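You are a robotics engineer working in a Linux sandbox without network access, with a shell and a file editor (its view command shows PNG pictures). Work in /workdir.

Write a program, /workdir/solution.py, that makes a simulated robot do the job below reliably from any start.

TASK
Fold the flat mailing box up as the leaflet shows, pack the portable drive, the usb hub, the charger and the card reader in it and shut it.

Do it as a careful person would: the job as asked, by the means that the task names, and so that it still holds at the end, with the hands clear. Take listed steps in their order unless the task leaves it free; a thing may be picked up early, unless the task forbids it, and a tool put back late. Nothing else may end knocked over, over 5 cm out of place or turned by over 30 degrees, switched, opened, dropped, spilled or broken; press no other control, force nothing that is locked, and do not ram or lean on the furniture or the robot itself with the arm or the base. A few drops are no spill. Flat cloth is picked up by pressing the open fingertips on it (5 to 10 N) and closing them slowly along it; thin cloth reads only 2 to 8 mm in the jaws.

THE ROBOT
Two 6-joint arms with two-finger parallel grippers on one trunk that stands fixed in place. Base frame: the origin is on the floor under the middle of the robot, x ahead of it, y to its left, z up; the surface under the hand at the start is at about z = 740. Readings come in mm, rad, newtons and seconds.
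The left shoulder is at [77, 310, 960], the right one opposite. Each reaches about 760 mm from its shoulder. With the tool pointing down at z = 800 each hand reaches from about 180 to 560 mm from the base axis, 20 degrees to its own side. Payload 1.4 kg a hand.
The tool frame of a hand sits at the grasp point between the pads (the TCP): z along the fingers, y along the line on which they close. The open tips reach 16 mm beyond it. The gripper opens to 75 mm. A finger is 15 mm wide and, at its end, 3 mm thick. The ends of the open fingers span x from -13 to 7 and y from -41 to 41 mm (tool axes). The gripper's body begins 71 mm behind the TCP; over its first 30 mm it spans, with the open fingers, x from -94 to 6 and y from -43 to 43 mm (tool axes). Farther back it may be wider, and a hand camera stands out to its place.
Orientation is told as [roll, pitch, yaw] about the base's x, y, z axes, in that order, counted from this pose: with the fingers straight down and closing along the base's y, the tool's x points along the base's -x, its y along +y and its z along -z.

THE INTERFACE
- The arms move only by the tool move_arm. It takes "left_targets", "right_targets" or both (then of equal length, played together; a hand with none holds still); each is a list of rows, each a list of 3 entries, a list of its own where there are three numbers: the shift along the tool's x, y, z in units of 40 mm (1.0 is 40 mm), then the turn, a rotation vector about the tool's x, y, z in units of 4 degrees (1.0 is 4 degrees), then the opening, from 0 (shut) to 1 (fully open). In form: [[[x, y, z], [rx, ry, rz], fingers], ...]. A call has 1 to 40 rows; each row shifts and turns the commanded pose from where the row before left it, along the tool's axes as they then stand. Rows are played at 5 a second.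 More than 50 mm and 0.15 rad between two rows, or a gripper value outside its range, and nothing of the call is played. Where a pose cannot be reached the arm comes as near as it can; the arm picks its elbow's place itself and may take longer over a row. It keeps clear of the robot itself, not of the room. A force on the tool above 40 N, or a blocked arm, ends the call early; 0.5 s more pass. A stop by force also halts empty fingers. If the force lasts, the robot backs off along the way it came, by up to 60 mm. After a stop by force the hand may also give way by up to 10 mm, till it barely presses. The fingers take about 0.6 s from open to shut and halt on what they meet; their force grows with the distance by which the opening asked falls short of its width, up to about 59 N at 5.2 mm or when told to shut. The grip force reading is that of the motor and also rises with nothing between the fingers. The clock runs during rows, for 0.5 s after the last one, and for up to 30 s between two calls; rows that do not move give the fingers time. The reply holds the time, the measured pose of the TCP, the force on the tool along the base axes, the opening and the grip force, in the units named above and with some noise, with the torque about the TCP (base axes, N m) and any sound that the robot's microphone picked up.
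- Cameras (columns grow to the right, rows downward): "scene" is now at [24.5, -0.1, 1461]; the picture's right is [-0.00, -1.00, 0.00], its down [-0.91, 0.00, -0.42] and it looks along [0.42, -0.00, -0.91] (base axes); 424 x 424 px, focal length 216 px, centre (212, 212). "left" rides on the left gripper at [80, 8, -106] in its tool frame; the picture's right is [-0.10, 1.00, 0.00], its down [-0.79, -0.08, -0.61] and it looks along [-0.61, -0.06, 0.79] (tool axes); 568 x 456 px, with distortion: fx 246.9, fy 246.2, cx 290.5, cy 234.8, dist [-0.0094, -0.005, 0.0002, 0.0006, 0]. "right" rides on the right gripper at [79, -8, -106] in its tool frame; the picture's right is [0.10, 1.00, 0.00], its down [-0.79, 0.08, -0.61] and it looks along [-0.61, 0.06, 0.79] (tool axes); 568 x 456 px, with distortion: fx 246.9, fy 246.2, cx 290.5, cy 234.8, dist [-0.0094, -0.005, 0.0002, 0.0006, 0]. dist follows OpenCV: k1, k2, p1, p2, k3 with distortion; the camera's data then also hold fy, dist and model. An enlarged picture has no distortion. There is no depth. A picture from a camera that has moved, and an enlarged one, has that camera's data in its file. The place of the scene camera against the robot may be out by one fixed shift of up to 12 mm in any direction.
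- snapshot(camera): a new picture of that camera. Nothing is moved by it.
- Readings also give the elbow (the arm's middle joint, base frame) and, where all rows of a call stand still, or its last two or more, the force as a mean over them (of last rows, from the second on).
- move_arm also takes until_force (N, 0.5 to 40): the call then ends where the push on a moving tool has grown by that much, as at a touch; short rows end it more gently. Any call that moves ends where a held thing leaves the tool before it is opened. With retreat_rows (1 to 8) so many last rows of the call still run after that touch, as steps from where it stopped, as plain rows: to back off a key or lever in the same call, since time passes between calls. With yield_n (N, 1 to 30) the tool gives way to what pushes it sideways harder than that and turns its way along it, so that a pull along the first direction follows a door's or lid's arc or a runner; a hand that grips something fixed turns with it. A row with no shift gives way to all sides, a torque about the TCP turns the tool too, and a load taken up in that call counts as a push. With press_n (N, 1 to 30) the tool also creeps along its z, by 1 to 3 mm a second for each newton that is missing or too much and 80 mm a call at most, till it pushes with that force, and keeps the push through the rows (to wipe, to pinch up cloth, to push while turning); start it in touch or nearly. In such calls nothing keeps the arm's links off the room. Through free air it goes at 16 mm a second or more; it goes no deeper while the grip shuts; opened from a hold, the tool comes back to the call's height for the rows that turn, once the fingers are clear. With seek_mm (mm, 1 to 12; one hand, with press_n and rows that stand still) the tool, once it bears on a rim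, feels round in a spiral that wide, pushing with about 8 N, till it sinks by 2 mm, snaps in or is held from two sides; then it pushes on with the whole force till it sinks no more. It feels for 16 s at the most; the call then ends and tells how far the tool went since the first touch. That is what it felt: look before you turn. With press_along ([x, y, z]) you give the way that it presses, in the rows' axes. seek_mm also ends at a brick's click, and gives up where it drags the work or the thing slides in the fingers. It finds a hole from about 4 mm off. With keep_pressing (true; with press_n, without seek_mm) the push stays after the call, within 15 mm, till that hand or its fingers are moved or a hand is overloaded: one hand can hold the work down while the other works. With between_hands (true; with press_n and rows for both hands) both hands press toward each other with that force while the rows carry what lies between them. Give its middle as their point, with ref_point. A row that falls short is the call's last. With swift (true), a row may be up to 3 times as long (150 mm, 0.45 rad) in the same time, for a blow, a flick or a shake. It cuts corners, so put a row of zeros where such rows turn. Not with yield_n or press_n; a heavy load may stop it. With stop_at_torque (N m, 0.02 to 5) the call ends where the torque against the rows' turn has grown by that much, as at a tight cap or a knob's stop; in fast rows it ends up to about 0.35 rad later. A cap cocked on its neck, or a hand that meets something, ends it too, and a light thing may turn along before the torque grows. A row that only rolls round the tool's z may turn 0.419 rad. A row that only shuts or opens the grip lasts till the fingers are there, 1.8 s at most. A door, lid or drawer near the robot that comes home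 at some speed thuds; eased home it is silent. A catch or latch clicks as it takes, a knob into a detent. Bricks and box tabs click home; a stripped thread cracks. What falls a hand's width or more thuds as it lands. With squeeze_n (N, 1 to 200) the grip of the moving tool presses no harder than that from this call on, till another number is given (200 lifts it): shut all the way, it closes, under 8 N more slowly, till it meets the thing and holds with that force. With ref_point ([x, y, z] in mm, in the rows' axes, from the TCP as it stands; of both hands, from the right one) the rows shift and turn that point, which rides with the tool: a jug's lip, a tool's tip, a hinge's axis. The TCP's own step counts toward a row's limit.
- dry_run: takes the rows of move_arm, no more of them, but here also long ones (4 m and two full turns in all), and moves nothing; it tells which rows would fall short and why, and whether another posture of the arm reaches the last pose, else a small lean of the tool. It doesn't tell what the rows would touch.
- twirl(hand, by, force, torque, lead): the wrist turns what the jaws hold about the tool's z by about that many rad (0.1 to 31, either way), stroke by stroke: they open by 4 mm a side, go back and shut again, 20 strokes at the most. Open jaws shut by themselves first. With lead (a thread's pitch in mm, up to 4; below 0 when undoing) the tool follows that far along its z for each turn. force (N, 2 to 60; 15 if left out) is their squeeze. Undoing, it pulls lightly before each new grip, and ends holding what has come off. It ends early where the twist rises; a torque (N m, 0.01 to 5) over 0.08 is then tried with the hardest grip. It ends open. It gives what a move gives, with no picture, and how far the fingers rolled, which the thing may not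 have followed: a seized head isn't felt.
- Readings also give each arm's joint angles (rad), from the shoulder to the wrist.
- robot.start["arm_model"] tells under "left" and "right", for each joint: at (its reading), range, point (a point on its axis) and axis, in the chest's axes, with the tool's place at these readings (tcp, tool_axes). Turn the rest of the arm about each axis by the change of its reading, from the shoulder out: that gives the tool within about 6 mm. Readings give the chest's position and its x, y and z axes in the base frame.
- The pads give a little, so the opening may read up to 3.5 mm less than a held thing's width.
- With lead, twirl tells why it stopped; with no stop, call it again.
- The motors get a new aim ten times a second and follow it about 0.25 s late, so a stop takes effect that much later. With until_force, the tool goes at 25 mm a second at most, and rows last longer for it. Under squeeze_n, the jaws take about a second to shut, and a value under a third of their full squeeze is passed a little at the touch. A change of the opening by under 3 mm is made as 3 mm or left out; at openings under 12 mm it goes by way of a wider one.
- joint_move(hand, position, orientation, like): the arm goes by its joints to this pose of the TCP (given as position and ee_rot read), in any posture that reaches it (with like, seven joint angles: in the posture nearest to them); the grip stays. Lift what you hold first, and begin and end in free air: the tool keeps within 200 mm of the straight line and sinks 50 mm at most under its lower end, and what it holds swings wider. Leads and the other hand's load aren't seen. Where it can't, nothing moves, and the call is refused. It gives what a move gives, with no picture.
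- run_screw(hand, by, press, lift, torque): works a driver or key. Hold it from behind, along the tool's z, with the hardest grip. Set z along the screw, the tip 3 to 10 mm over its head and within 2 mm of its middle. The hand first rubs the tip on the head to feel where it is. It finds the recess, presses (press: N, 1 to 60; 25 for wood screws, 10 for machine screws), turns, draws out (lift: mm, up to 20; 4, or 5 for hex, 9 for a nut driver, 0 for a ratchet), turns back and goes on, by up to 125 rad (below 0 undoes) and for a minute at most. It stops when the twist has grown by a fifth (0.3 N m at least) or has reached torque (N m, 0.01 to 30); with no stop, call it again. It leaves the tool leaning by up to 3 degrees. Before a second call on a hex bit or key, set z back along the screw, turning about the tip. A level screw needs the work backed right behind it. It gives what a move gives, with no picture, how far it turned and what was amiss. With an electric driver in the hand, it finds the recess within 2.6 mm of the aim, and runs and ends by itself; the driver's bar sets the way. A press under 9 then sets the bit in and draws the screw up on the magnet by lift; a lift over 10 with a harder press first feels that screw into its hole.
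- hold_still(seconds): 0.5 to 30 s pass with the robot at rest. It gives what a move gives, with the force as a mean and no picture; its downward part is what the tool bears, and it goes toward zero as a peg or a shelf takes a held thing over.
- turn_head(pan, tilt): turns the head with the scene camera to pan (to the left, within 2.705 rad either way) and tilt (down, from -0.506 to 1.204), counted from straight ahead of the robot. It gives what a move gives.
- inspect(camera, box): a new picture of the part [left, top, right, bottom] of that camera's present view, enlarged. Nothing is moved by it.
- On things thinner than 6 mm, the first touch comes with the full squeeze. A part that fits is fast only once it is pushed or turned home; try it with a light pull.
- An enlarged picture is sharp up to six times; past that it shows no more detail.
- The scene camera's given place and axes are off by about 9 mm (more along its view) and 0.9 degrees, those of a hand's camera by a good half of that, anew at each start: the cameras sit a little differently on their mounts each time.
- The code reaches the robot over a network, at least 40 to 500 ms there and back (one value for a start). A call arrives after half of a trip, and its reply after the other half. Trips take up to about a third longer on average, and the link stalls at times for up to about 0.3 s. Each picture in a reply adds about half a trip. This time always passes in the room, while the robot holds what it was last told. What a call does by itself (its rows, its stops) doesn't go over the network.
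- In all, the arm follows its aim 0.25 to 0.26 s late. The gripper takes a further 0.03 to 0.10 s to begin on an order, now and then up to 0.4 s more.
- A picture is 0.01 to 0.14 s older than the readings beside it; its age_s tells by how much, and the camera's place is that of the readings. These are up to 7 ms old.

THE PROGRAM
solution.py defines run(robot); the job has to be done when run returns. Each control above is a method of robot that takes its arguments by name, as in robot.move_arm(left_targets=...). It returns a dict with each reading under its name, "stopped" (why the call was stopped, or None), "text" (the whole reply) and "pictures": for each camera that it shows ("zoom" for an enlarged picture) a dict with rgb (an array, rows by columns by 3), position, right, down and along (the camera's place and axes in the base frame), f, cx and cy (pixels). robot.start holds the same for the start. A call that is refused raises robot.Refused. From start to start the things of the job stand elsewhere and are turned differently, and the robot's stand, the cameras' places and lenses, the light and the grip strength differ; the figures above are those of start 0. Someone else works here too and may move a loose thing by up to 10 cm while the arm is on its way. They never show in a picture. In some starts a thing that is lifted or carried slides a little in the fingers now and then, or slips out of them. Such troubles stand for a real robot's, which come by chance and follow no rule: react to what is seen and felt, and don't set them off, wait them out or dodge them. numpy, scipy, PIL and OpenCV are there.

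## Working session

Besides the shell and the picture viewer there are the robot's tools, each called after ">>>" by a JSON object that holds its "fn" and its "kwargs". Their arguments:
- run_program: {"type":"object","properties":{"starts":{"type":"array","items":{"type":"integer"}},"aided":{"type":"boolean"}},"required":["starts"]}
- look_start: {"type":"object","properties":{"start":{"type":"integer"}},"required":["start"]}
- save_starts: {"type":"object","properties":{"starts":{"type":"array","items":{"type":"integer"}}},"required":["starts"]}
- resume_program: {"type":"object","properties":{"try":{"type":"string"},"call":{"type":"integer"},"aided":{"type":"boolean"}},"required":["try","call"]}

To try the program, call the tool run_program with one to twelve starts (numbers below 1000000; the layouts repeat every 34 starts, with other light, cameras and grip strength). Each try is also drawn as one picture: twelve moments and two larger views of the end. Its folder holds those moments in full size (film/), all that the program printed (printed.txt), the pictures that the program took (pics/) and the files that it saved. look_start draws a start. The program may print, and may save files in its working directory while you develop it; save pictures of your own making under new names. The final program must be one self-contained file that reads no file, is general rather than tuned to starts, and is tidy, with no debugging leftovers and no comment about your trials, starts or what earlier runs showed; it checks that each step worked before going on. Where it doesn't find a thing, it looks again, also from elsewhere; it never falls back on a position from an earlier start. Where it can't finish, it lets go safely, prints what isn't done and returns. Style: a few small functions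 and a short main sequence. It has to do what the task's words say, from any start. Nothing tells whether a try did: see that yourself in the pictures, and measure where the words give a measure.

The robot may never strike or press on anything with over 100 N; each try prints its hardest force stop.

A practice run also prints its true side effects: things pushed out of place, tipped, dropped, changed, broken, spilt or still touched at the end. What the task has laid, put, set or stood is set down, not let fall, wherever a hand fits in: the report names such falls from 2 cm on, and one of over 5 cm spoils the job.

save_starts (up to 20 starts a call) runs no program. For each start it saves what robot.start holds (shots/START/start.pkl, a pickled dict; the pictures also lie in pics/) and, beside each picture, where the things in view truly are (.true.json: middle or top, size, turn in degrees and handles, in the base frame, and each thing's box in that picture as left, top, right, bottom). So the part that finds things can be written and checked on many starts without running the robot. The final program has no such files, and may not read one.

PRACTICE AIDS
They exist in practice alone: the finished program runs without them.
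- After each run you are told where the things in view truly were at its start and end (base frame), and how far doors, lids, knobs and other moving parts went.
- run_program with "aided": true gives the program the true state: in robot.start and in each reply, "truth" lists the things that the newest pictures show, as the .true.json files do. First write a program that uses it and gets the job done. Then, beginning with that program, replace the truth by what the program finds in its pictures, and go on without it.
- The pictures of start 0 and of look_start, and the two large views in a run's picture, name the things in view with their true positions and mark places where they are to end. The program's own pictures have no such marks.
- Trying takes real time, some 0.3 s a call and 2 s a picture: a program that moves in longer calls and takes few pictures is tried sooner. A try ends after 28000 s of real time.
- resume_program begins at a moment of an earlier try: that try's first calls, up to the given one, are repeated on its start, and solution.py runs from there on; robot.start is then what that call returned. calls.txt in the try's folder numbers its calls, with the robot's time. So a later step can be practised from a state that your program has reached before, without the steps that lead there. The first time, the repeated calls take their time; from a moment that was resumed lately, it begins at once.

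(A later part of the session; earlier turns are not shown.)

View /workdir/tmp/a.png

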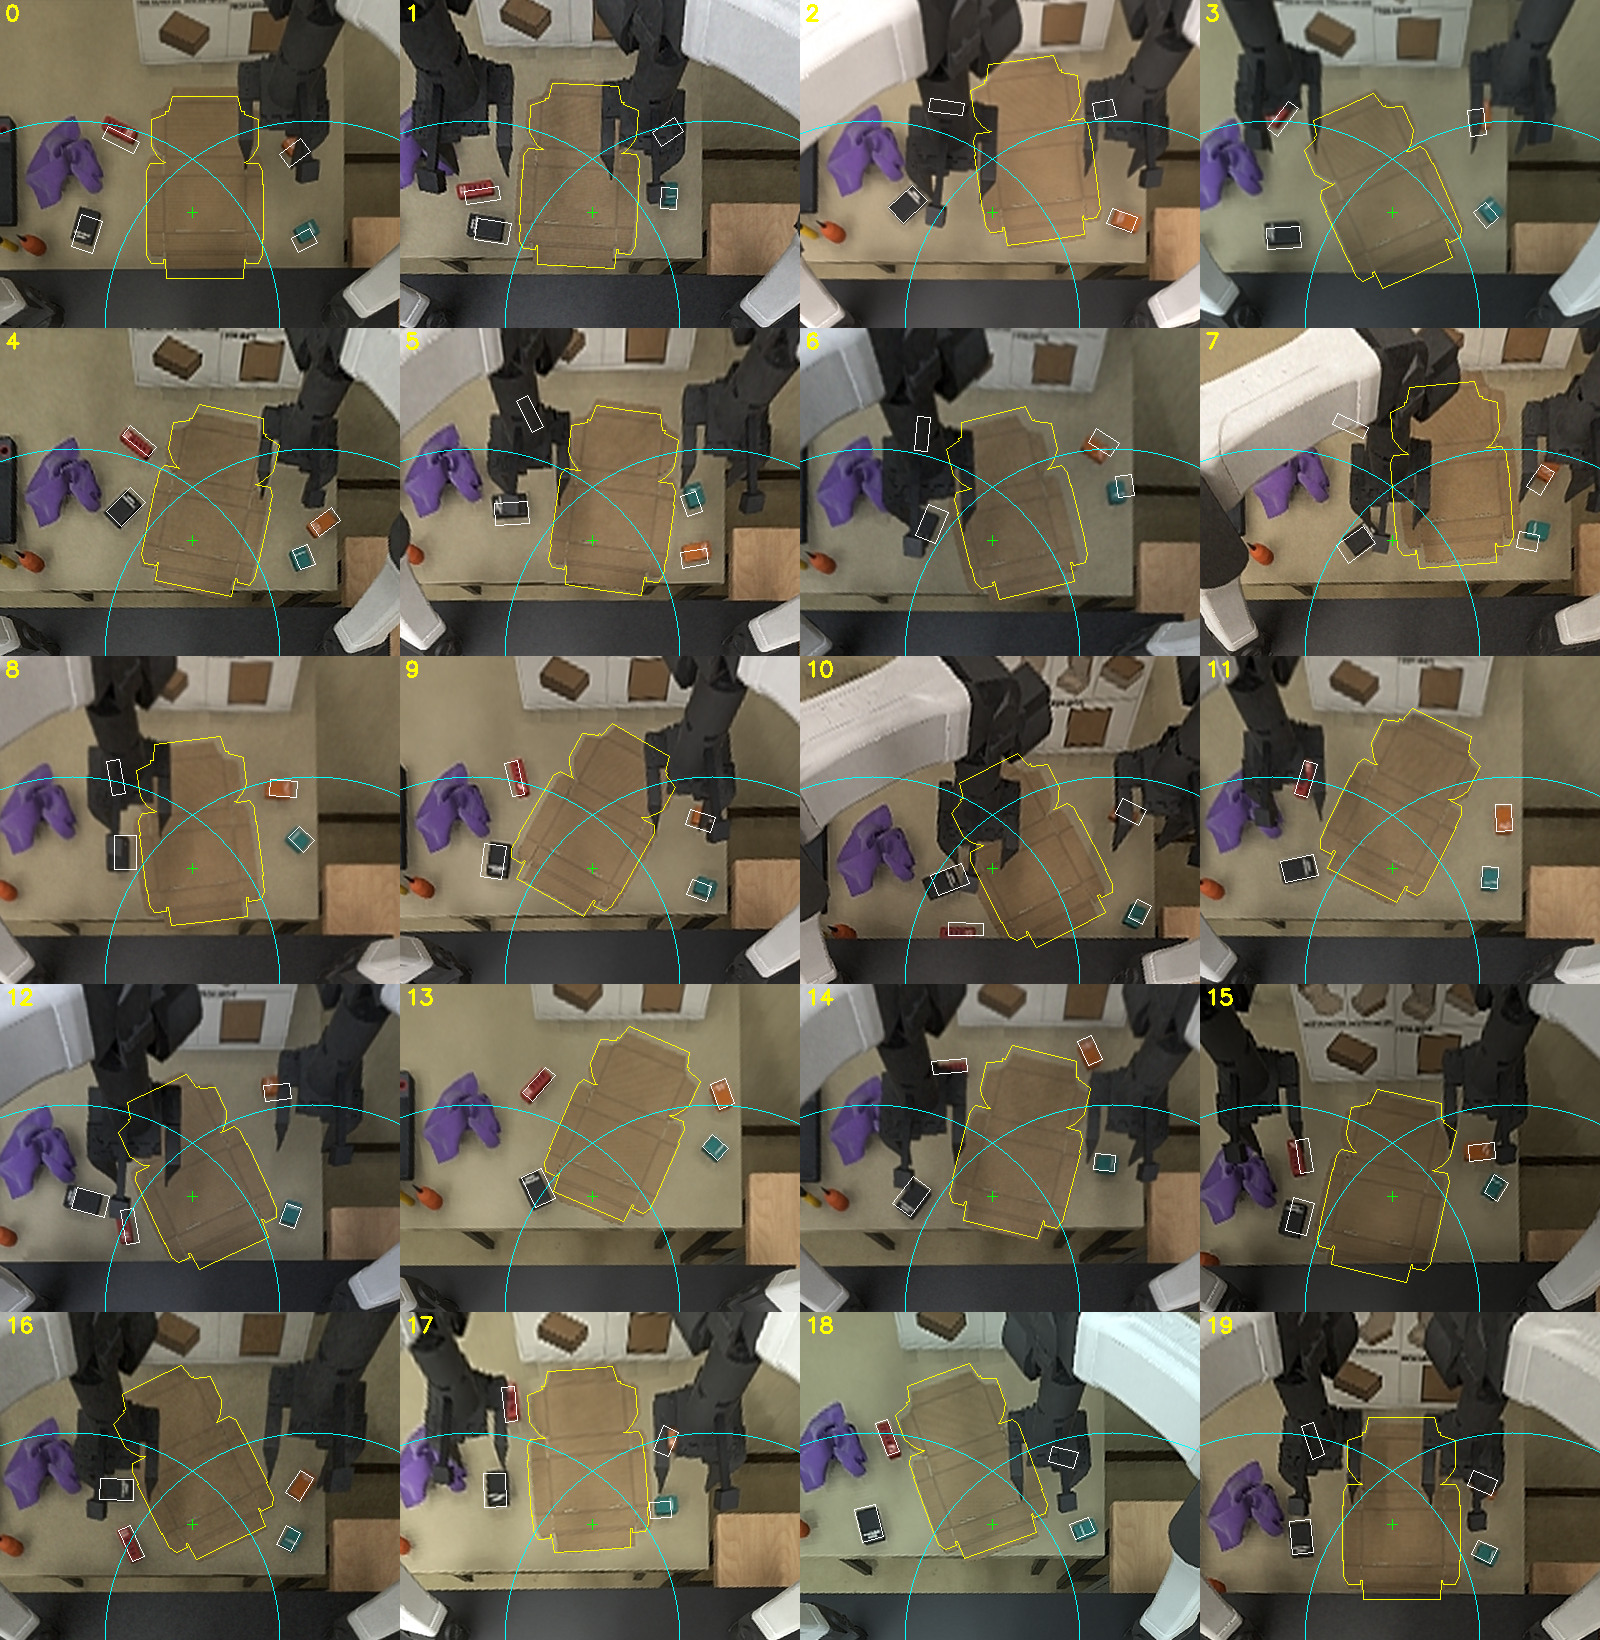

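```bash
cd /workdir; ls; wc -l src/*; cat src/a_base.py src/b_arm.py
```

```text
__pycache__
build.sh
cal.py
cal0.pkl
cal9.pkl
coll.py
dev.py
dry.py
evalfit.py
ex.py
fake.py
fake2.py
harness.py
last.sh
lay.py
lib.py
mont.py
pics
pr.sh
runs
shots
showfit.py
sol.py
solution.py
src
start0
steps.py
t1.py
t10.py
t11.py
t2.py
t3.py
t4.py
t5.py
t6.py
t7.py
t8.py
t9.py
tmp
tv.py
vis.py
  138 src/a_base.py
  151 src/b_arm.py
  206 src/c_see.py
  147 src/d_rig.py
  197 src/e_calibrate.py
   88 src/f_hold.py
  242 src/g_tray.py
  143 src/i_lid.py
   55 src/j_main.py
 1367 total
"""Fold the flat mailing box as the leaflet shows, pack the four devices in it and shut it.

Lengths are in mm, forces in N and angles in degrees (joint angles in rad). The box frame has its
origin on the table under the middle of the base panel, u towards the lid, v to the left and z up.
A hand, and the side of the box that it works on, is named by the sign of v.
"""
import itertools
from contextlib import suppress
from dataclasses import dataclass, field, replace

import cv2
import numpy as np
from scipy.ndimage import convolve1d, map_coordinates, maximum_filter1d, minimum_filter1d
from scipy.optimize import least_squares
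from scipy.spatial import cKDTree
from scipy.spatial.transform import Rotation

LEFT, RIGHT = 1, -1
HANDS = {LEFT: 'left', RIGHT: 'right'}
TABLE = 740.0
CARD = 2.6
U, V, UP = np.eye(3)
DOWN = np.diag([-1.0, 1.0, -1.0])
TIP = np.array([0.0, 0.0, 16.0])
NO_FORCE = np.zeros(3)


class Trouble(Exception):
    """A step did not go as planned; the hands let go and the robot looks again."""


class GiveUp(Exception):
    """A step cannot be done; the message names it."""


# ------------------------------------------------------------------------------------ geometry

def vec(*values):
    return np.array(values, float)


def norm(x):
    return float(np.linalg.norm(x))


def cos_sin(angle):
    return np.cos(np.radians(angle)), np.sin(np.radians(angle))


def rot(axis, angle=1.0):
    """Rotation by the rotation vector axis * angle."""
    return cv2.Rodrigues(np.radians(np.asarray(axis, float) * angle))[0]


def turn_between(first, second):
    """Rotation vector from one set of axes to another, told in the first."""
    return np.degrees(Rotation.from_matrix(first.T @ second).as_rotvec())


def frame(place):
    """Origin and axes of a thing that stands on the table at (x, y, yaw)."""
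    return vec(place[0], place[1], TABLE), rot(UP, place[2])


def placed(place, points):
    origin, axes = frame(place)
    return origin + np.asarray(points, float) @ axes.T


def seen_from(place, points):
    origin, axes = frame(place)
    return (points - origin) @ axes


def tool(lean=0, pitch=0, yaw=0):
    """Axes of a hand that points down, its wrist leant towards +v and pitched towards +u."""
    return rot(U, -lean) @ rot(UP, yaw) @ rot(V, pitch) @ DOWN


def climb(score, start, steps, halvings):
    """Maximise a score one number at a time, with steps that shrink."""
    best, top = np.array(start, float), score(start)
    for scale in 0.5 ** np.arange(halvings + 1):
        for _ in range(8):
            before = top
            for step in np.r_[np.diag(steps), -np.diag(steps)] * scale:
                while (value := score(best + step)) > top:
                    best, top = best + step, value
            if top == before:
                break
    return best, top


@dataclass
class Aim:
    """Where the point `at` of a hand is to be, with what axes, opening and force on the work."""
    p: np.ndarray
    R: np.ndarray
    g: float = 0.0
    F: np.ndarray = field(default_factory=NO_FORCE.copy)
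    at: np.ndarray = field(default_factory=TIP.copy)

    def __post_init__(self):
        self.p, self.F, self.at = vec(*self.p), vec(*self.F), vec(*self.at)

    def but(self, **changes):
        if 'at' in changes and 'p' not in changes:
            changes['p'] = self.p + self.R @ (vec(*changes['at']) - self.at)
        return replace(self, **changes)

    def shifted(self, shift):
        return self.but(p=self.p + shift)

    def out_of(self, place):
        """The same aim in the base frame, if it is told in the frame of a place."""
        axes = frame(place)[1]
        return self.but(p=placed(place, self.p), R=axes @ self.R, F=axes @ self.F)

    def into(self, place):
        axes = frame(place)[1]
        return self.but(p=seen_from(place, self.p), R=axes.T @ self.R, F=axes.T @ self.F)


def interpolate(start, goals, step=30, turn=6, force_step=2.5):
    """Aims in small steps through goals; a goal is an aim, a dict of changes or a point."""
    way = [start]
    for goal in goals:
        if not isinstance(goal, Aim):
            goal = way[-1].but(**goal) if isinstance(goal, dict) else way[-1].but(p=goal)
        last = way[-1].but(at=goal.at)
        shift, spin, more = goal.p - last.p, turn_between(last.R, goal.R), goal.F - last.F
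        size = max(norm(shift) / step, norm(spin) / turn, norm(more) / force_step)
        count = max(1, int(np.ceil(size - 1e-6)))
        way += [goal.but(p=last.p + shift * k, R=last.R @ rot(spin, k), F=last.F + more * k)
                for k in np.arange(1, count + 1) / count]
    return way[1:]


# ------------------------------------------------------------------------------------ the arms

LOW = vec(-2.5, -1.536, 0.45, -1.536, -1.536, -2.059)
HIGH = vec(2.5, 2.059, 3.054, 1.536, 1.536, 2.059)
STIFFNESS = vec(80, 80, 80, 10, 10, 10) * 1000
FRICTION = np.radians([0.25, 0.7, 0.5, 0.35, 0.35, 0.3])
LINKS = (((20, 0, 0), V, 0), ((0, 0, 264), V, -90), ((245, 0, 60), V, -90),
         ((0, 0, -74), U, 0), ((0, 0, 0), UP, 0))
WRIST = vec(-44, 0, -166.3)
SHOULDER_PLATE = (168, 850)
# Likely size of an arm's errors: joint zeros, base shift and turn, camera shift and turn, sag.
ERROR_SIZE = np.r_[2, 2, 2, 6, 6, 6, 30, 30, 30, 1, 1, 1, 5, 5, 6, 0.8, 0.8, 0.8,
                   0.01, 0.15, 0.3, 1, 1, 1]


def hand_balls(opening):
    """Balls (x, y, z, radius in tool axes) that outline the fingers, their body and the camera."""
    finger = [(x, opening / 2 + 1.5 + 0.1 * back, 15 - back, 2.5 + 0.1 * back)
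              for back in range(0, 81, 10) for x in np.linspace(4, -5 - back, 2 + back // 15)]
    body = [(x, y, -80, 9) for x in np.linspace(-86, -2, 6) for y in (7, 22, 37)]
    half = np.array(finger + body)
    return np.r_[half, half * [1, -1, 1, 1], [(82, 0, -108, 25), (45, 0, -130, 12)]]


class Arm:
    """Kinematics of one arm, the errors of its readings, and what it was last told."""

    def __init__(self, side, start):
        self.side, self.name = side, HANDS[side]
        self.base = vec(*start['chest position']) + vec(60, 300 * side, 0)
        self.errors = np.zeros(len(ERROR_SIZE))
        self.mount = View(start['pictures'][self.name]).pose_in(*self.read(start))
        self.take_up(start, start[self.name + '_opening'])

    def read(self, reply):
        axes = Rotation.from_euler('xyz', reply[self.name + '_ee_rot']).as_matrix() @ DOWN
        return vec(*reply[self.name + '_position']), axes

    def take_up(self, reply, opening):
        """Go on from the measured pose."""
        self.told = (*self.read(reply), min(opening, 75))
        self.rest_at(self.joints(*self.read(reply)))

    def rest_at(self, joints):
        p, axes = self.true_pose(joints)
        self.aim = Aim(p + axes @ TIP, axes, self.told[2])
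        self.last, self.drag = joints, np.zeros(6)

    def chain(self, joints):
        """Tool place, tool axes, joint points and joint axes."""
        p, turned = self.base, rot(UP, np.degrees(joints[0]))
        points, axes = [p], [UP]
        for (offset, axis, zero), angle in zip(LINKS, np.degrees(joints[1:])):
            p = p + turned @ offset
            points.append(p)
            axes.append(turned @ axis)
            turned = turned @ rot(axis, angle + zero)
        return p + turned @ WRIST, turned @ DOWN, np.array(points), np.array(axes)

    def joints(self, p, axes):
        """Joint angles for a tool pose; beyond reach the elbow comes out past its end."""
        wrist = p - axes @ DOWN @ WRIST - self.base
        swing = np.arctan2(wrist[1], wrist[0])
        hand = rot(UP, -np.degrees(swing)) @ axes @ DOWN
        pitch = np.arctan2(hand[0, 2], hand[2, 2])
        x, z = np.hypot(*wrist[:2]) - 20 + 74 * np.sin(pitch), wrist[2] + 74 * np.cos(pitch)
        upper, fore = 264, np.hypot(245, 60)
        bend = np.arccos(np.clip((x * x + z * z - upper ** 2 - fore ** 2) / (2 * upper * fore), -1, 1))
        lift = np.arctan2(x, z) - np.arctan2(fore * np.sin(bend), upper + fore * np.cos(bend))
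        elbow = bend + np.arctan2(60, 245)
        return vec(swing, lift, elbow, pitch - lift - elbow + np.pi,
                   np.arcsin(np.clip(-hand[1, 2], -1, 1)), np.arctan2(hand[1, 0], hand[1, 1]))

    def load(self, joints):
        """Gravity's torque on each joint (N m), less its usual value."""
        p, hand, points, axes = self.chain(joints)
        middles = [*(points[1:4] + points[2:5]) / 2, points[4] + 10 * hand[:, 2],
                   p + hand @ vec(-30, 0, -95)]
        levers = np.array(middles)[:, None] - points
        torques = (axes[:, 0] * levers[..., 1] - axes[:, 1] * levers[..., 0]) * np.tri(5, 6, 1)
        return -9.81e-3 * vec(1.4, 1.0, 0.45, 0.4, 0.75) @ torques - vec(0, 10, 5, 0, 0, 0)

    def true_pose(self, joints, errors=None, load=None):
        """Where the tool really is when the motors read these angles."""
        errors = self.errors if errors is None else errors
        load = self.load(joints) if load is None else load
        p, axes = self.chain(joints + np.radians(errors[:6] + errors[18:] * load))[:2]
        middle, skew = vec(400, 0, TABLE), rot(errors[9:12])
        return middle + skew @ (p - middle) + errors[6:9], skew @ axes

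    def true_mount(self, errors=None):
        errors = self.errors if errors is None else errors
        return self.mount[0] + errors[12:15], rot(errors[15:18]) @ self.mount[1]

    def true_camera(self, joints, errors=None, load=None):
        (p, axes), (at, looks) = self.true_pose(joints, errors, load), self.true_mount(errors)
        return p + axes @ at, axes @ looks

    def solve(self, aim):
        """Motor angles that put the hand at an aim, and how far beyond them its force lies."""
        middle, skew = vec(400, 0, TABLE), rot(self.errors[9:12])
        p = middle + skew.T @ (aim.p - aim.R @ aim.at - middle - self.errors[6:9])
        true = self.joints(p, skew.T @ aim.R)
        joints = true - np.radians(self.errors[:6] + self.errors[18:] * self.load(true))
        p, hand, points, axes = self.chain(joints)
        give = np.cross(axes, p + hand @ aim.at - points) @ aim.F / STIFFNESS
        room = min(np.min([joints - LOW, HIGH - joints, joints + give - LOW, HIGH - joints - give]),
                   true[2] - LOW[2])
        return joints, give, room

    def can(self, aim, spare=0.06):
        """Whether the joints reach an aim with the hand clear of the robot's shoulder plate."""
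        joints, _, room = self.solve(aim)
        if room < spare:
            return False
        (p, axes), balls = self.chain(joints)[:2], hand_balls(aim.g)
        x, _, z = (p + balls[:, :3] @ axes.T).T
        return not np.any((x - balls[:, 3] < SHOULDER_PLATE[0]) & (z - balls[:, 3] < SHOULDER_PLATE[1]))

    def commands(self, way):
        """Poses to tell for a row of aims, making up for the joints' softness and friction."""
        solved = [self.solve(aim) for aim in way]
        if min(room for _, _, room in solved) < 0.02:
            raise Trouble(f'the {self.name} hand cannot reach')
        poses = []
        for aim, (joints, give, _) in zip(way, solved):
            self.drag = np.clip(self.drag + 4 * (joints - self.last), -FRICTION, FRICTION)
            self.last, self.aim = joints, aim
            poses.append((*self.chain(joints + give + self.drag)[:2], aim.g))
        return poses

    def swing(self, joints, opening):
        """Poses to tell for going straight by the joints."""
        start = self.joints(*self.told[:2])
        travel = norm(self.chain(joints)[0] - self.told[0])
        count = int(max(np.abs(joints - start).max() / 0.08, travel / 38)) + 1
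        return [(*self.chain(start + (joints - start) * (k + 1) / count)[:2], opening)
                for k in range(count)]

    def rows(self, poses):
        """Rows of move_arm through poses, each with the pose that it ends in."""
        rows, (p, axes, _) = [], self.told
        for goal, goal_axes, opening in poses:
            for aim in interpolate(Aim(p, axes), [Aim(goal, goal_axes)], step=48, turn=8.4):
                row = [(axes.T @ (aim.p - p) / 40).tolist(), (turn_between(axes, aim.R) / 4).tolist(),
                       float(np.clip(opening / 75, 0, 1))]
                p, axes = aim.p, aim.R
                rows.append((row, (p, axes, opening)))
        return rows
```

```bash
cd /workdir; cat src/c_see.py src/d_rig.py
```

```text
# ------------------------------------------------------------------------------------ pictures

CARD_HUE = 0.105


class View:
    """A picture, its camera, and its colours as log(red/green), log(blue/green), log(light)."""

    def __init__(self, picture):
        self.picture = picture
        left, _, right = np.linalg.svd(vec(picture['right'], picture['down'], picture['along']).T)
        self.camera = vec(*picture['position']), left @ right
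        rgb = cv2.GaussianBlur(picture['rgb'].astype(np.float32), (0, 0), 0.8) + 1
        self.light = rgb.mean(2)
        self.colour = np.log(np.dstack([rgb[..., 0] / rgb[..., 1], rgb[..., 2] / rgb[..., 1], self.light]))

    def pose_in(self, p, axes):
        return axes.T @ (self.camera[0] - p), axes.T @ self.camera[1]

    def project(self, points, camera=None):
        at, axes = camera or self.camera
        local, picture = (points - at) @ axes, self.picture
        x, y = (local[..., k] / np.maximum(local[..., 2], 1) for k in (0, 1))
        if 'dist' in picture:
            k1, k2, p1, p2, k3 = picture['dist']
            r2 = np.minimum(x * x + y * y, 4)
            bulge = 1 + k1 * r2 + k2 * r2 ** 2 + k3 * r2 ** 3
            x, y = (x * bulge + 2 * p1 * x * y + p2 * (r2 + 2 * x * x),
                    y * bulge + p1 * (r2 + 2 * y * y) + 2 * p2 * x * y)
        return np.stack([picture['cx'] + picture['f'] * x - 0.5,
                         picture['cy'] + picture.get('fy', picture['f']) * y - 0.5], -1)

    def tones(self):
        """The colours, counted from the table's."""
        grid = np.stack(np.meshgrid(np.arange(270, 640, 6), np.arange(-280, 280, 6), [TABLE]), -1)
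        pixels = self.project(grid.reshape(-1, 3))
        colours = np.stack([sample(self.colour[..., k], pixels) for k in range(3)], -1)
        colours = colours[colours[:, 1] < np.nanpercentile(colours[:, 1], 40) + 0.13]
        near = abs(colours[:, 0] - np.percentile(colours[:, 0], 20)) < 0.03
        return self.colour - np.median(colours[near], 0).astype(np.float32)

    def cover(self, solids, shape, scale=1):
        """Mask of the pixels that convex solids (given by their corners) cover."""
        mask = np.zeros(shape, np.uint8)
        pixels = np.int32(np.round(((self.project(np.concatenate(solids)) + 0.5) * scale - 0.5) * 16))
        for corners in np.split(pixels, np.cumsum([len(solid) for solid in solids])[:-1]):
            cv2.fillConvexPoly(mask, cv2.convexHull(corners), 1, cv2.LINE_8, 4)
        return mask


def sample(image, pixels, outside=np.nan):
    return map_coordinates(image, [pixels[..., 1], pixels[..., 0]], order=1, cval=outside)


def masked_sum(image, mask):
    return cv2.mean(image, mask)[0] * cv2.countNonZero(mask)


def match(likeness, mask, ring=7):
    """How well a mask fits a map of likeness (1 for, -1 against), near its rim: 1 at best."""
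    disc = np.ones((2 * ring + 1,) * 2, np.uint8)
    inner, outer = mask - cv2.erode(mask, disc), cv2.dilate(mask, disc) - mask
    return (cv2.mean(likeness, inner)[0] - cv2.mean(likeness, outer)[0]) / 2


def card_map(view):
    """1 where a picture shows card, -1 where it shows table, 0 where it shows something else."""
    hue, blue, light = np.moveaxis(view.tones(), -1, 0)
    plain = (light > -1.1) & (hue < 0.36) & (hue > -0.2) & ((blue < 0.1) | (light > -0.4) & (hue < 0.04))
    return np.float32(np.clip((hue / CARD_HUE - 0.5) * 3, -1, 1) * plain)


def dark_lines(view):
    """0 to 1: how much a pixel looks like the dark cut edge of corrugated card."""
    light = view.colour[..., 2]
    ridge = cv2.morphologyEx(light, cv2.MORPH_BLACKHAT, np.ones((7, 7), np.uint8))
    return np.clip(cv2.GaussianBlur(ridge, (0, 0), 1.0) / 0.3, 0, 1)


# ------------------------------------------------------------------------------------ the box

def mirrored(half):
    return half + [(u, -v) for u, v in reversed(half)]


def make_panels():
    """Name: (parent, a point of the crease, the way it points when flat, outline)."""
    panels = {
        'base': (None, (0, 0), U, mirrored([(71.6, 101.6), (-71.6, 101.6)])),
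        'front': ('base', (-71.6, 0), -U, mirrored([(-71.6, 102), (-116.6, 102)])),
        'top': ('front', (-116.6, 0), -U, mirrored([(-116.6, 98.5), (-123.3, 98.5)])),
        'inner': ('top', (-123.3, 0), -U, mirrored([(-123.3, 98.5), (-165.5, 96)])),
        'back': ('base', (71.6, 0), U, mirrored([(71.6, 101.5), (117, 101.5)])),
        'lid': ('back', (117, 0), U, mirrored([(117, 98), (251, 98)])),
        'tuck': ('lid', (251, 0), U, mirrored([(251, 92), (289, 82)]))}
    sided = {
        'side': ('base', (0, 101.6), V, [(-68.2, 101.6), (-68.2, 146.7), (68.2, 146.7), (68.2, 101.6)]),
        'front ear': ('side', (-68.2, 0), -U,
                      [(-68.2, 103.5), (-127.5, 103.5), (-127.5, 134), (-108, 145), (-68.2, 145)]),
        'back ear': ('side', (68.2, 0), U, [(68.2, 104), (122, 105), (122, 135), (104, 145), (68.2, 145)]),
        'wing': ('lid', (0, 97), V, [(123, 97), (124, 102), (129.5, 109.5), (139, 118), (152, 127),
                                     (165, 134.5), (231, 134.5), (245, 97)])}
    for side, (name, (parent, point, out, outline)) in itertools.product(HANDS, sided.items()):
        panels[name, side] = ((parent, side) if parent == 'side' else parent, (point[0], side * point[1]),
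                              out * [1, side, 1], [(u, side * v) for u, v in outline])
    return {name: (parent, vec(*point, CARD / 2), np.cross(out, UP),
                   np.array([(u, v, CARD / 2) for u, v in outline]))
            for name, (parent, point, out, outline) in panels.items()}


PANELS = make_panels()
FOLD_LIMITS = dict(front=92, top=95, inner=110, back=92, lid=95, tuck=105)
# The flat blank's outline on its left, and the corners of its cut edges that face the scene camera.
BLANK = [(289, 0), (289, 82), (251, 91.5), (251, 98), (245, 98), (231, 134.5), (165, 134.5), (152, 127),
         (139, 118), (129.5, 109.5), (124, 102), (123, 98), (122, 105), (122, 135), (104, 145), (69, 145),
         (69, 146.7), (-69, 146.7), (-69, 145), (-108, 145), (-127.5, 134), (-127.5, 103.5), (-118, 102.5),
         (-118, 98.5), (-165, 96), (-165, 0)]
CUT_EDGES = {'side': (1, 2), 'front ear': (2, 3, 4), 'back ear': (2, 3, 4), 'wing': (2, 3, 4, 5, 6, 7)}


def blank_outline(place):
    """Points along the flat blank's upper edge, and the outward normals there."""
    points, normals = [], []
    for start, end in zip(np.array(BLANK[:-1]), np.array(BLANK[1:])):
        length = norm(end - start)
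        if length >= 9:
            along = (end - start) / length
            for s, side in itertools.product(np.linspace(2.5, length - 2.5, int(length / 4)), HANDS):
                u, v = start + along * s
                points.append((u, side * v, CARD))
                normals.append((along[1], -side * along[0], 0))
    return placed(place, points), np.array(normals) @ frame(place)[1].T


def along_line(corners, spacing):
    return np.concatenate([np.linspace(a, b, int(norm(b - a) / spacing) + 2)[:-1]
                           for a, b in zip(corners[:-1], corners[1:])])


class Box:
    """Where the box stands and how far each of its creases is folded."""

    def __init__(self, place, folds=None):
        self.place = vec(*place)
        self.folds = dict.fromkeys(PANELS, 0.0) | (folds or {})

    def poses(self):
        """For each panel, the turn and shift that take it from the flat blank to the base frame."""
        poses = {None: frame(self.place)[::-1]}
        for name, (parent, point, axis, _) in PANELS.items():
            turned, shift = poses[parent]
            folded = turned @ rot(axis, self.folds[name])
            poses[name] = folded, shift + (turned - folded) @ point
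        return poses

    def solids(self, poses=None):
        poses, half = poses or self.poses(), UP * CARD / 2
        return [np.r_[outline + half, outline - half] @ poses[name][0].T + poses[name][1]
                for name, (_, _, _, outline) in PANELS.items()]

    def points(self):
        """Points all over the panels."""
        sheets = [along_line(np.r_[solid, solid[:1]][:len(solid) // 2 + 1] * k + (1 - k) * solid.mean(0), 7)
                  for solid in self.solids() for k in np.linspace(0.1, 1, 7)]
        return np.concatenate(sheets)

    def cut_edges(self, view, poses, names):
        """Pixels along those cut edges of the side walls and the panels named that face the camera."""
        pixels = [np.zeros((0, 2))]
        for name, edge in EDGE_POINTS.items():
            turned, shift = poses[name]
            points = edge @ turned.T + shift
            sight = view.camera[0] - points[0]
            if (name in names or name[0] == 'side') and abs(turned[:, 1] @ sight) > 0.6 * norm(sight):
                pixels.append(view.project(points))
        return np.concatenate(pixels)

    def fit(self, view, unknown=(), moved=False):
        """Fit the place, and the folds named unknown, to a picture; tell how well it fits."""
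        cards, lines = cv2.resize(card_map(view), None, fx=2, fy=2), dark_lines(view)
        names = list(unknown)

        def score(numbers):
            if any(angle > FOLD_LIMITS.get(name, 130) for name, angle in zip(names, numbers[3:])):
                return -np.inf
            box = Box(numbers[:3], self.folds | dict(zip(names, numbers[3:])))
            poses = box.poses()
            outline = masked_sum(cards, view.cover(box.solids(poses), cards.shape, 2))
            return outline + 25 * sample(lines, box.cut_edges(view, poses, names), 0).sum()

        numbers = np.r_[self.place, [self.folds[name] for name in names]]
        numbers[:3] = climb(lambda place: score(np.r_[place, numbers[3:]]), numbers[:3],
                            vec(8, 8, 3) * (4 if moved else 1), 4 if moved else 2)[0]
        for k in range(3, len(numbers)):
            tries = [np.r_[numbers[:k], angle, numbers[k + 1:]] for angle in np.arange(0, 121, 4)]
            numbers = max([numbers] + tries, key=score)
        numbers = climb(score, numbers, [2, 2, 0.8] + [4] * len(names), 3)[0]
        self.place = numbers[:3]
        self.folds.update(zip(names, numbers[3:]))
        return match(cards, view.cover(self.solids(), cards.shape, 2), 12)


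EDGE_POINTS = {(name, side): along_line(PANELS[name, side][3][list(corners)], 3)
               for name, corners in CUT_EDGES.items() for side in HANDS}


# ------------------------------------------------------------------------------------ the robot

WORLD = vec(0, 0, 0)


class Rig:
    """The robot and the box. Aims are told in the box frame unless another place is given."""

    def __init__(self, robot):
        self.robot, self.reply = robot, robot.start
        self.arms = {side: Arm(side, robot.start) for side in HANDS}
        self.box = Box(WORLD)
        self.scene = View(robot.start['pictures']['scene'])
        self.scene_fix = np.zeros(3), np.eye(3)
        self.clicks = 0

    def joints(self, side):
        return self.arms[side].joints(*self.arms[side].read(self.reply))

    def opening(self, side):
        return self.reply[HANDS[side] + '_opening']

    def aim(self, side):
        return self.arms[side].aim.into(self.box.place)

    def tip(self, side):
        """Where the aimed point of a hand has got to."""
        p, axes = self.arms[side].true_pose(self.joints(side))
        return seen_from(self.box.place, p + axes @ self.arms[side].aim.at)

    def can(self, side, *aims):
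        return all(self.arms[side].can(aim.out_of(self.box.place)) for aim in aims)

    def first_reachable(self, side, aims, rise=60):
        for aim in aims:
            if self.can(side, aim, aim.but(p=aim.p + rise * UP, F=NO_FORCE)):
                return aim
        raise Trouble(f'the {HANDS[side]} hand cannot reach')

    def play(self, poses, **options):
        """Move hands through poses; one that has fewer rows waits at its last."""
        rows = {side: self.arms[side].rows(own) for side, own in poses.items()}
        count = max(map(len, rows.values()))
        for own in rows.values():
            (_, _, fingers), end = own[-1]
            own += [([[0, 0, 0], [0, 0, 0], fingers], end)] * (count - len(own))
        for first in range(0, count, 40):
            targets = {}
            for side, own in rows.items():
                targets[HANDS[side] + '_targets'] = [row for row, _ in own[first:first + 40]]
                self.arms[side].told = own[first:first + 40][-1][1]
            self.reply = self.robot.move_arm(**targets, **options)
            self.clicks += self.reply['text'].count('click')
            if self.reply['stopped'] or 'out of reach' in self.reply['text']:
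                for side in rows:
                    self.arms[side].take_up(self.reply, self.arms[side].told[2])
                raise Trouble(self.reply['stopped'] or 'a pose was out of reach')

    def move_both(self, goals, step=30, turn=6, force_step=2.5, slack=25, **options):
        """Take each hand through its goals, all in the same time."""
        ways = {side: interpolate(self.aim(side), own, step, turn, force_step) for side, own in goals.items()}
        count = max(map(len, ways.values()))
        ways = {side: [way[(k * len(way) - 1) // count].out_of(self.box.place) for k in range(1, count + 1)]
                for side, way in ways.items()}
        self.play({side: self.arms[side].commands(way) for side, way in ways.items()}, **options)
        for side in goals:
            if norm(self.aim(side).p - self.tip(side)) > slack:
                raise Trouble(f'the {HANDS[side]} hand is not where it should be')

    def move(self, side, *goals, **options):
        self.move_both({side: goals}, **options)

    def swing_joints(self, goals):
        """Go by the joints, through free air; goals are pairs of joint angles and opening."""
        self.play({side: self.arms[side].swing(*goal) for side, goal in goals.items()})
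        for side, (joints, _) in goals.items():
            self.arms[side].rest_at(joints)

    def swing(self, aims):
        solved = {side: self.arms[side].solve(aim.out_of(self.box.place)) for side, aim in aims.items()}
        if min(room for _, _, room in solved.values()) < 0.02:
            raise Trouble('a hand cannot reach')
        self.swing_joints({side: (solved[side][0], aim.g) for side, aim in aims.items()})
        for side, aim in aims.items():
            self.arms[side].aim = aim.out_of(self.box.place)

    def park(self, *sides):
        """Take the hands out of the scene camera's way."""
        goals = {}
        for side in sides or HANDS:
            arm, home = self.arms[side], vec(250, 390 * side, 985)
            if norm(arm.told[0] - home) > 1:
                goals[side] = arm.joints(home, tool(yaw=20 * side)), arm.told[2]
        if goals:
            self.swing_joints(goals)

    def let_go(self):
        """Ease off, open what grips, draw back along the fingers and make the commands known again."""
        for side, arm in self.arms.items():
            p, axes = arm.read(self.reply)
            opening = arm.told[2] if self.opening(side) < 1.5 else min(75, self.opening(side) + 12)
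            back = p - 50 * axes[:, 2]
            way = [(p, axes, opening)] * 4 + [(back, axes, opening), (back + 70 * UP, axes, opening)]
            if p[2] < TABLE + 200:
                with suppress(Trouble):
                    self.play({side: way}, squeeze_n=200)
            with suppress(self.robot.Refused):
                self.reply = self.robot.joint_move(
                    hand=arm.name, position=self.reply[arm.name + '_position'],
                    orientation=self.reply[arm.name + '_ee_rot'], like=self.reply[arm.name + '_joint angles'])
            arm.take_up(self.reply, opening)
        with suppress(Trouble):
            self.park()

    def scene_view(self, points=None):
        """A picture of the scene camera, enlarged to the points if any are given."""
        self.park()
        if points is None:
            view = self.scene = View(self.robot.snapshot(camera='scene')['pictures']['scene'])
        else:
            pixels, size = self.scene.project(points), len(self.scene.light)
            half = min(np.ptp(pixels, axis=0).max() / 2 + 12, size / 2)
            middle = np.clip((pixels.min(0) + pixels.max(0)) / 2, half, size - half)
            part = [int(x) for x in (*(middle - half), *(middle + half))]
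            view = View(self.robot.inspect(camera='scene', box=part)['pictures']['zoom'])
        view.camera = view.camera[0] + self.scene_fix[0], self.scene_fix[1] @ view.camera[1]
        return view

    def hand_view(self, side):
        view = View(self.robot.snapshot(camera=HANDS[side])['pictures'][HANDS[side]])
        view.camera = self.arms[side].true_camera(self.joints(side))
        return view

    def look(self, *unknown):
        """Find the box again, and the angles of the creases named."""
        for attempt in range(4):
            before = self.box.place
            view = self.scene_view(np.concatenate(self.box.solids()) if attempt != 1 else table_corners())
            if self.box.fit(view, unknown, moved=attempt == 1) > 0.45 and norm(self.box.place - before) < 25:
                return view
        raise GiveUp('finding the box')


def table_corners():
    return np.array(list(itertools.product((170, 700), (-400, 400), [TABLE])))
```

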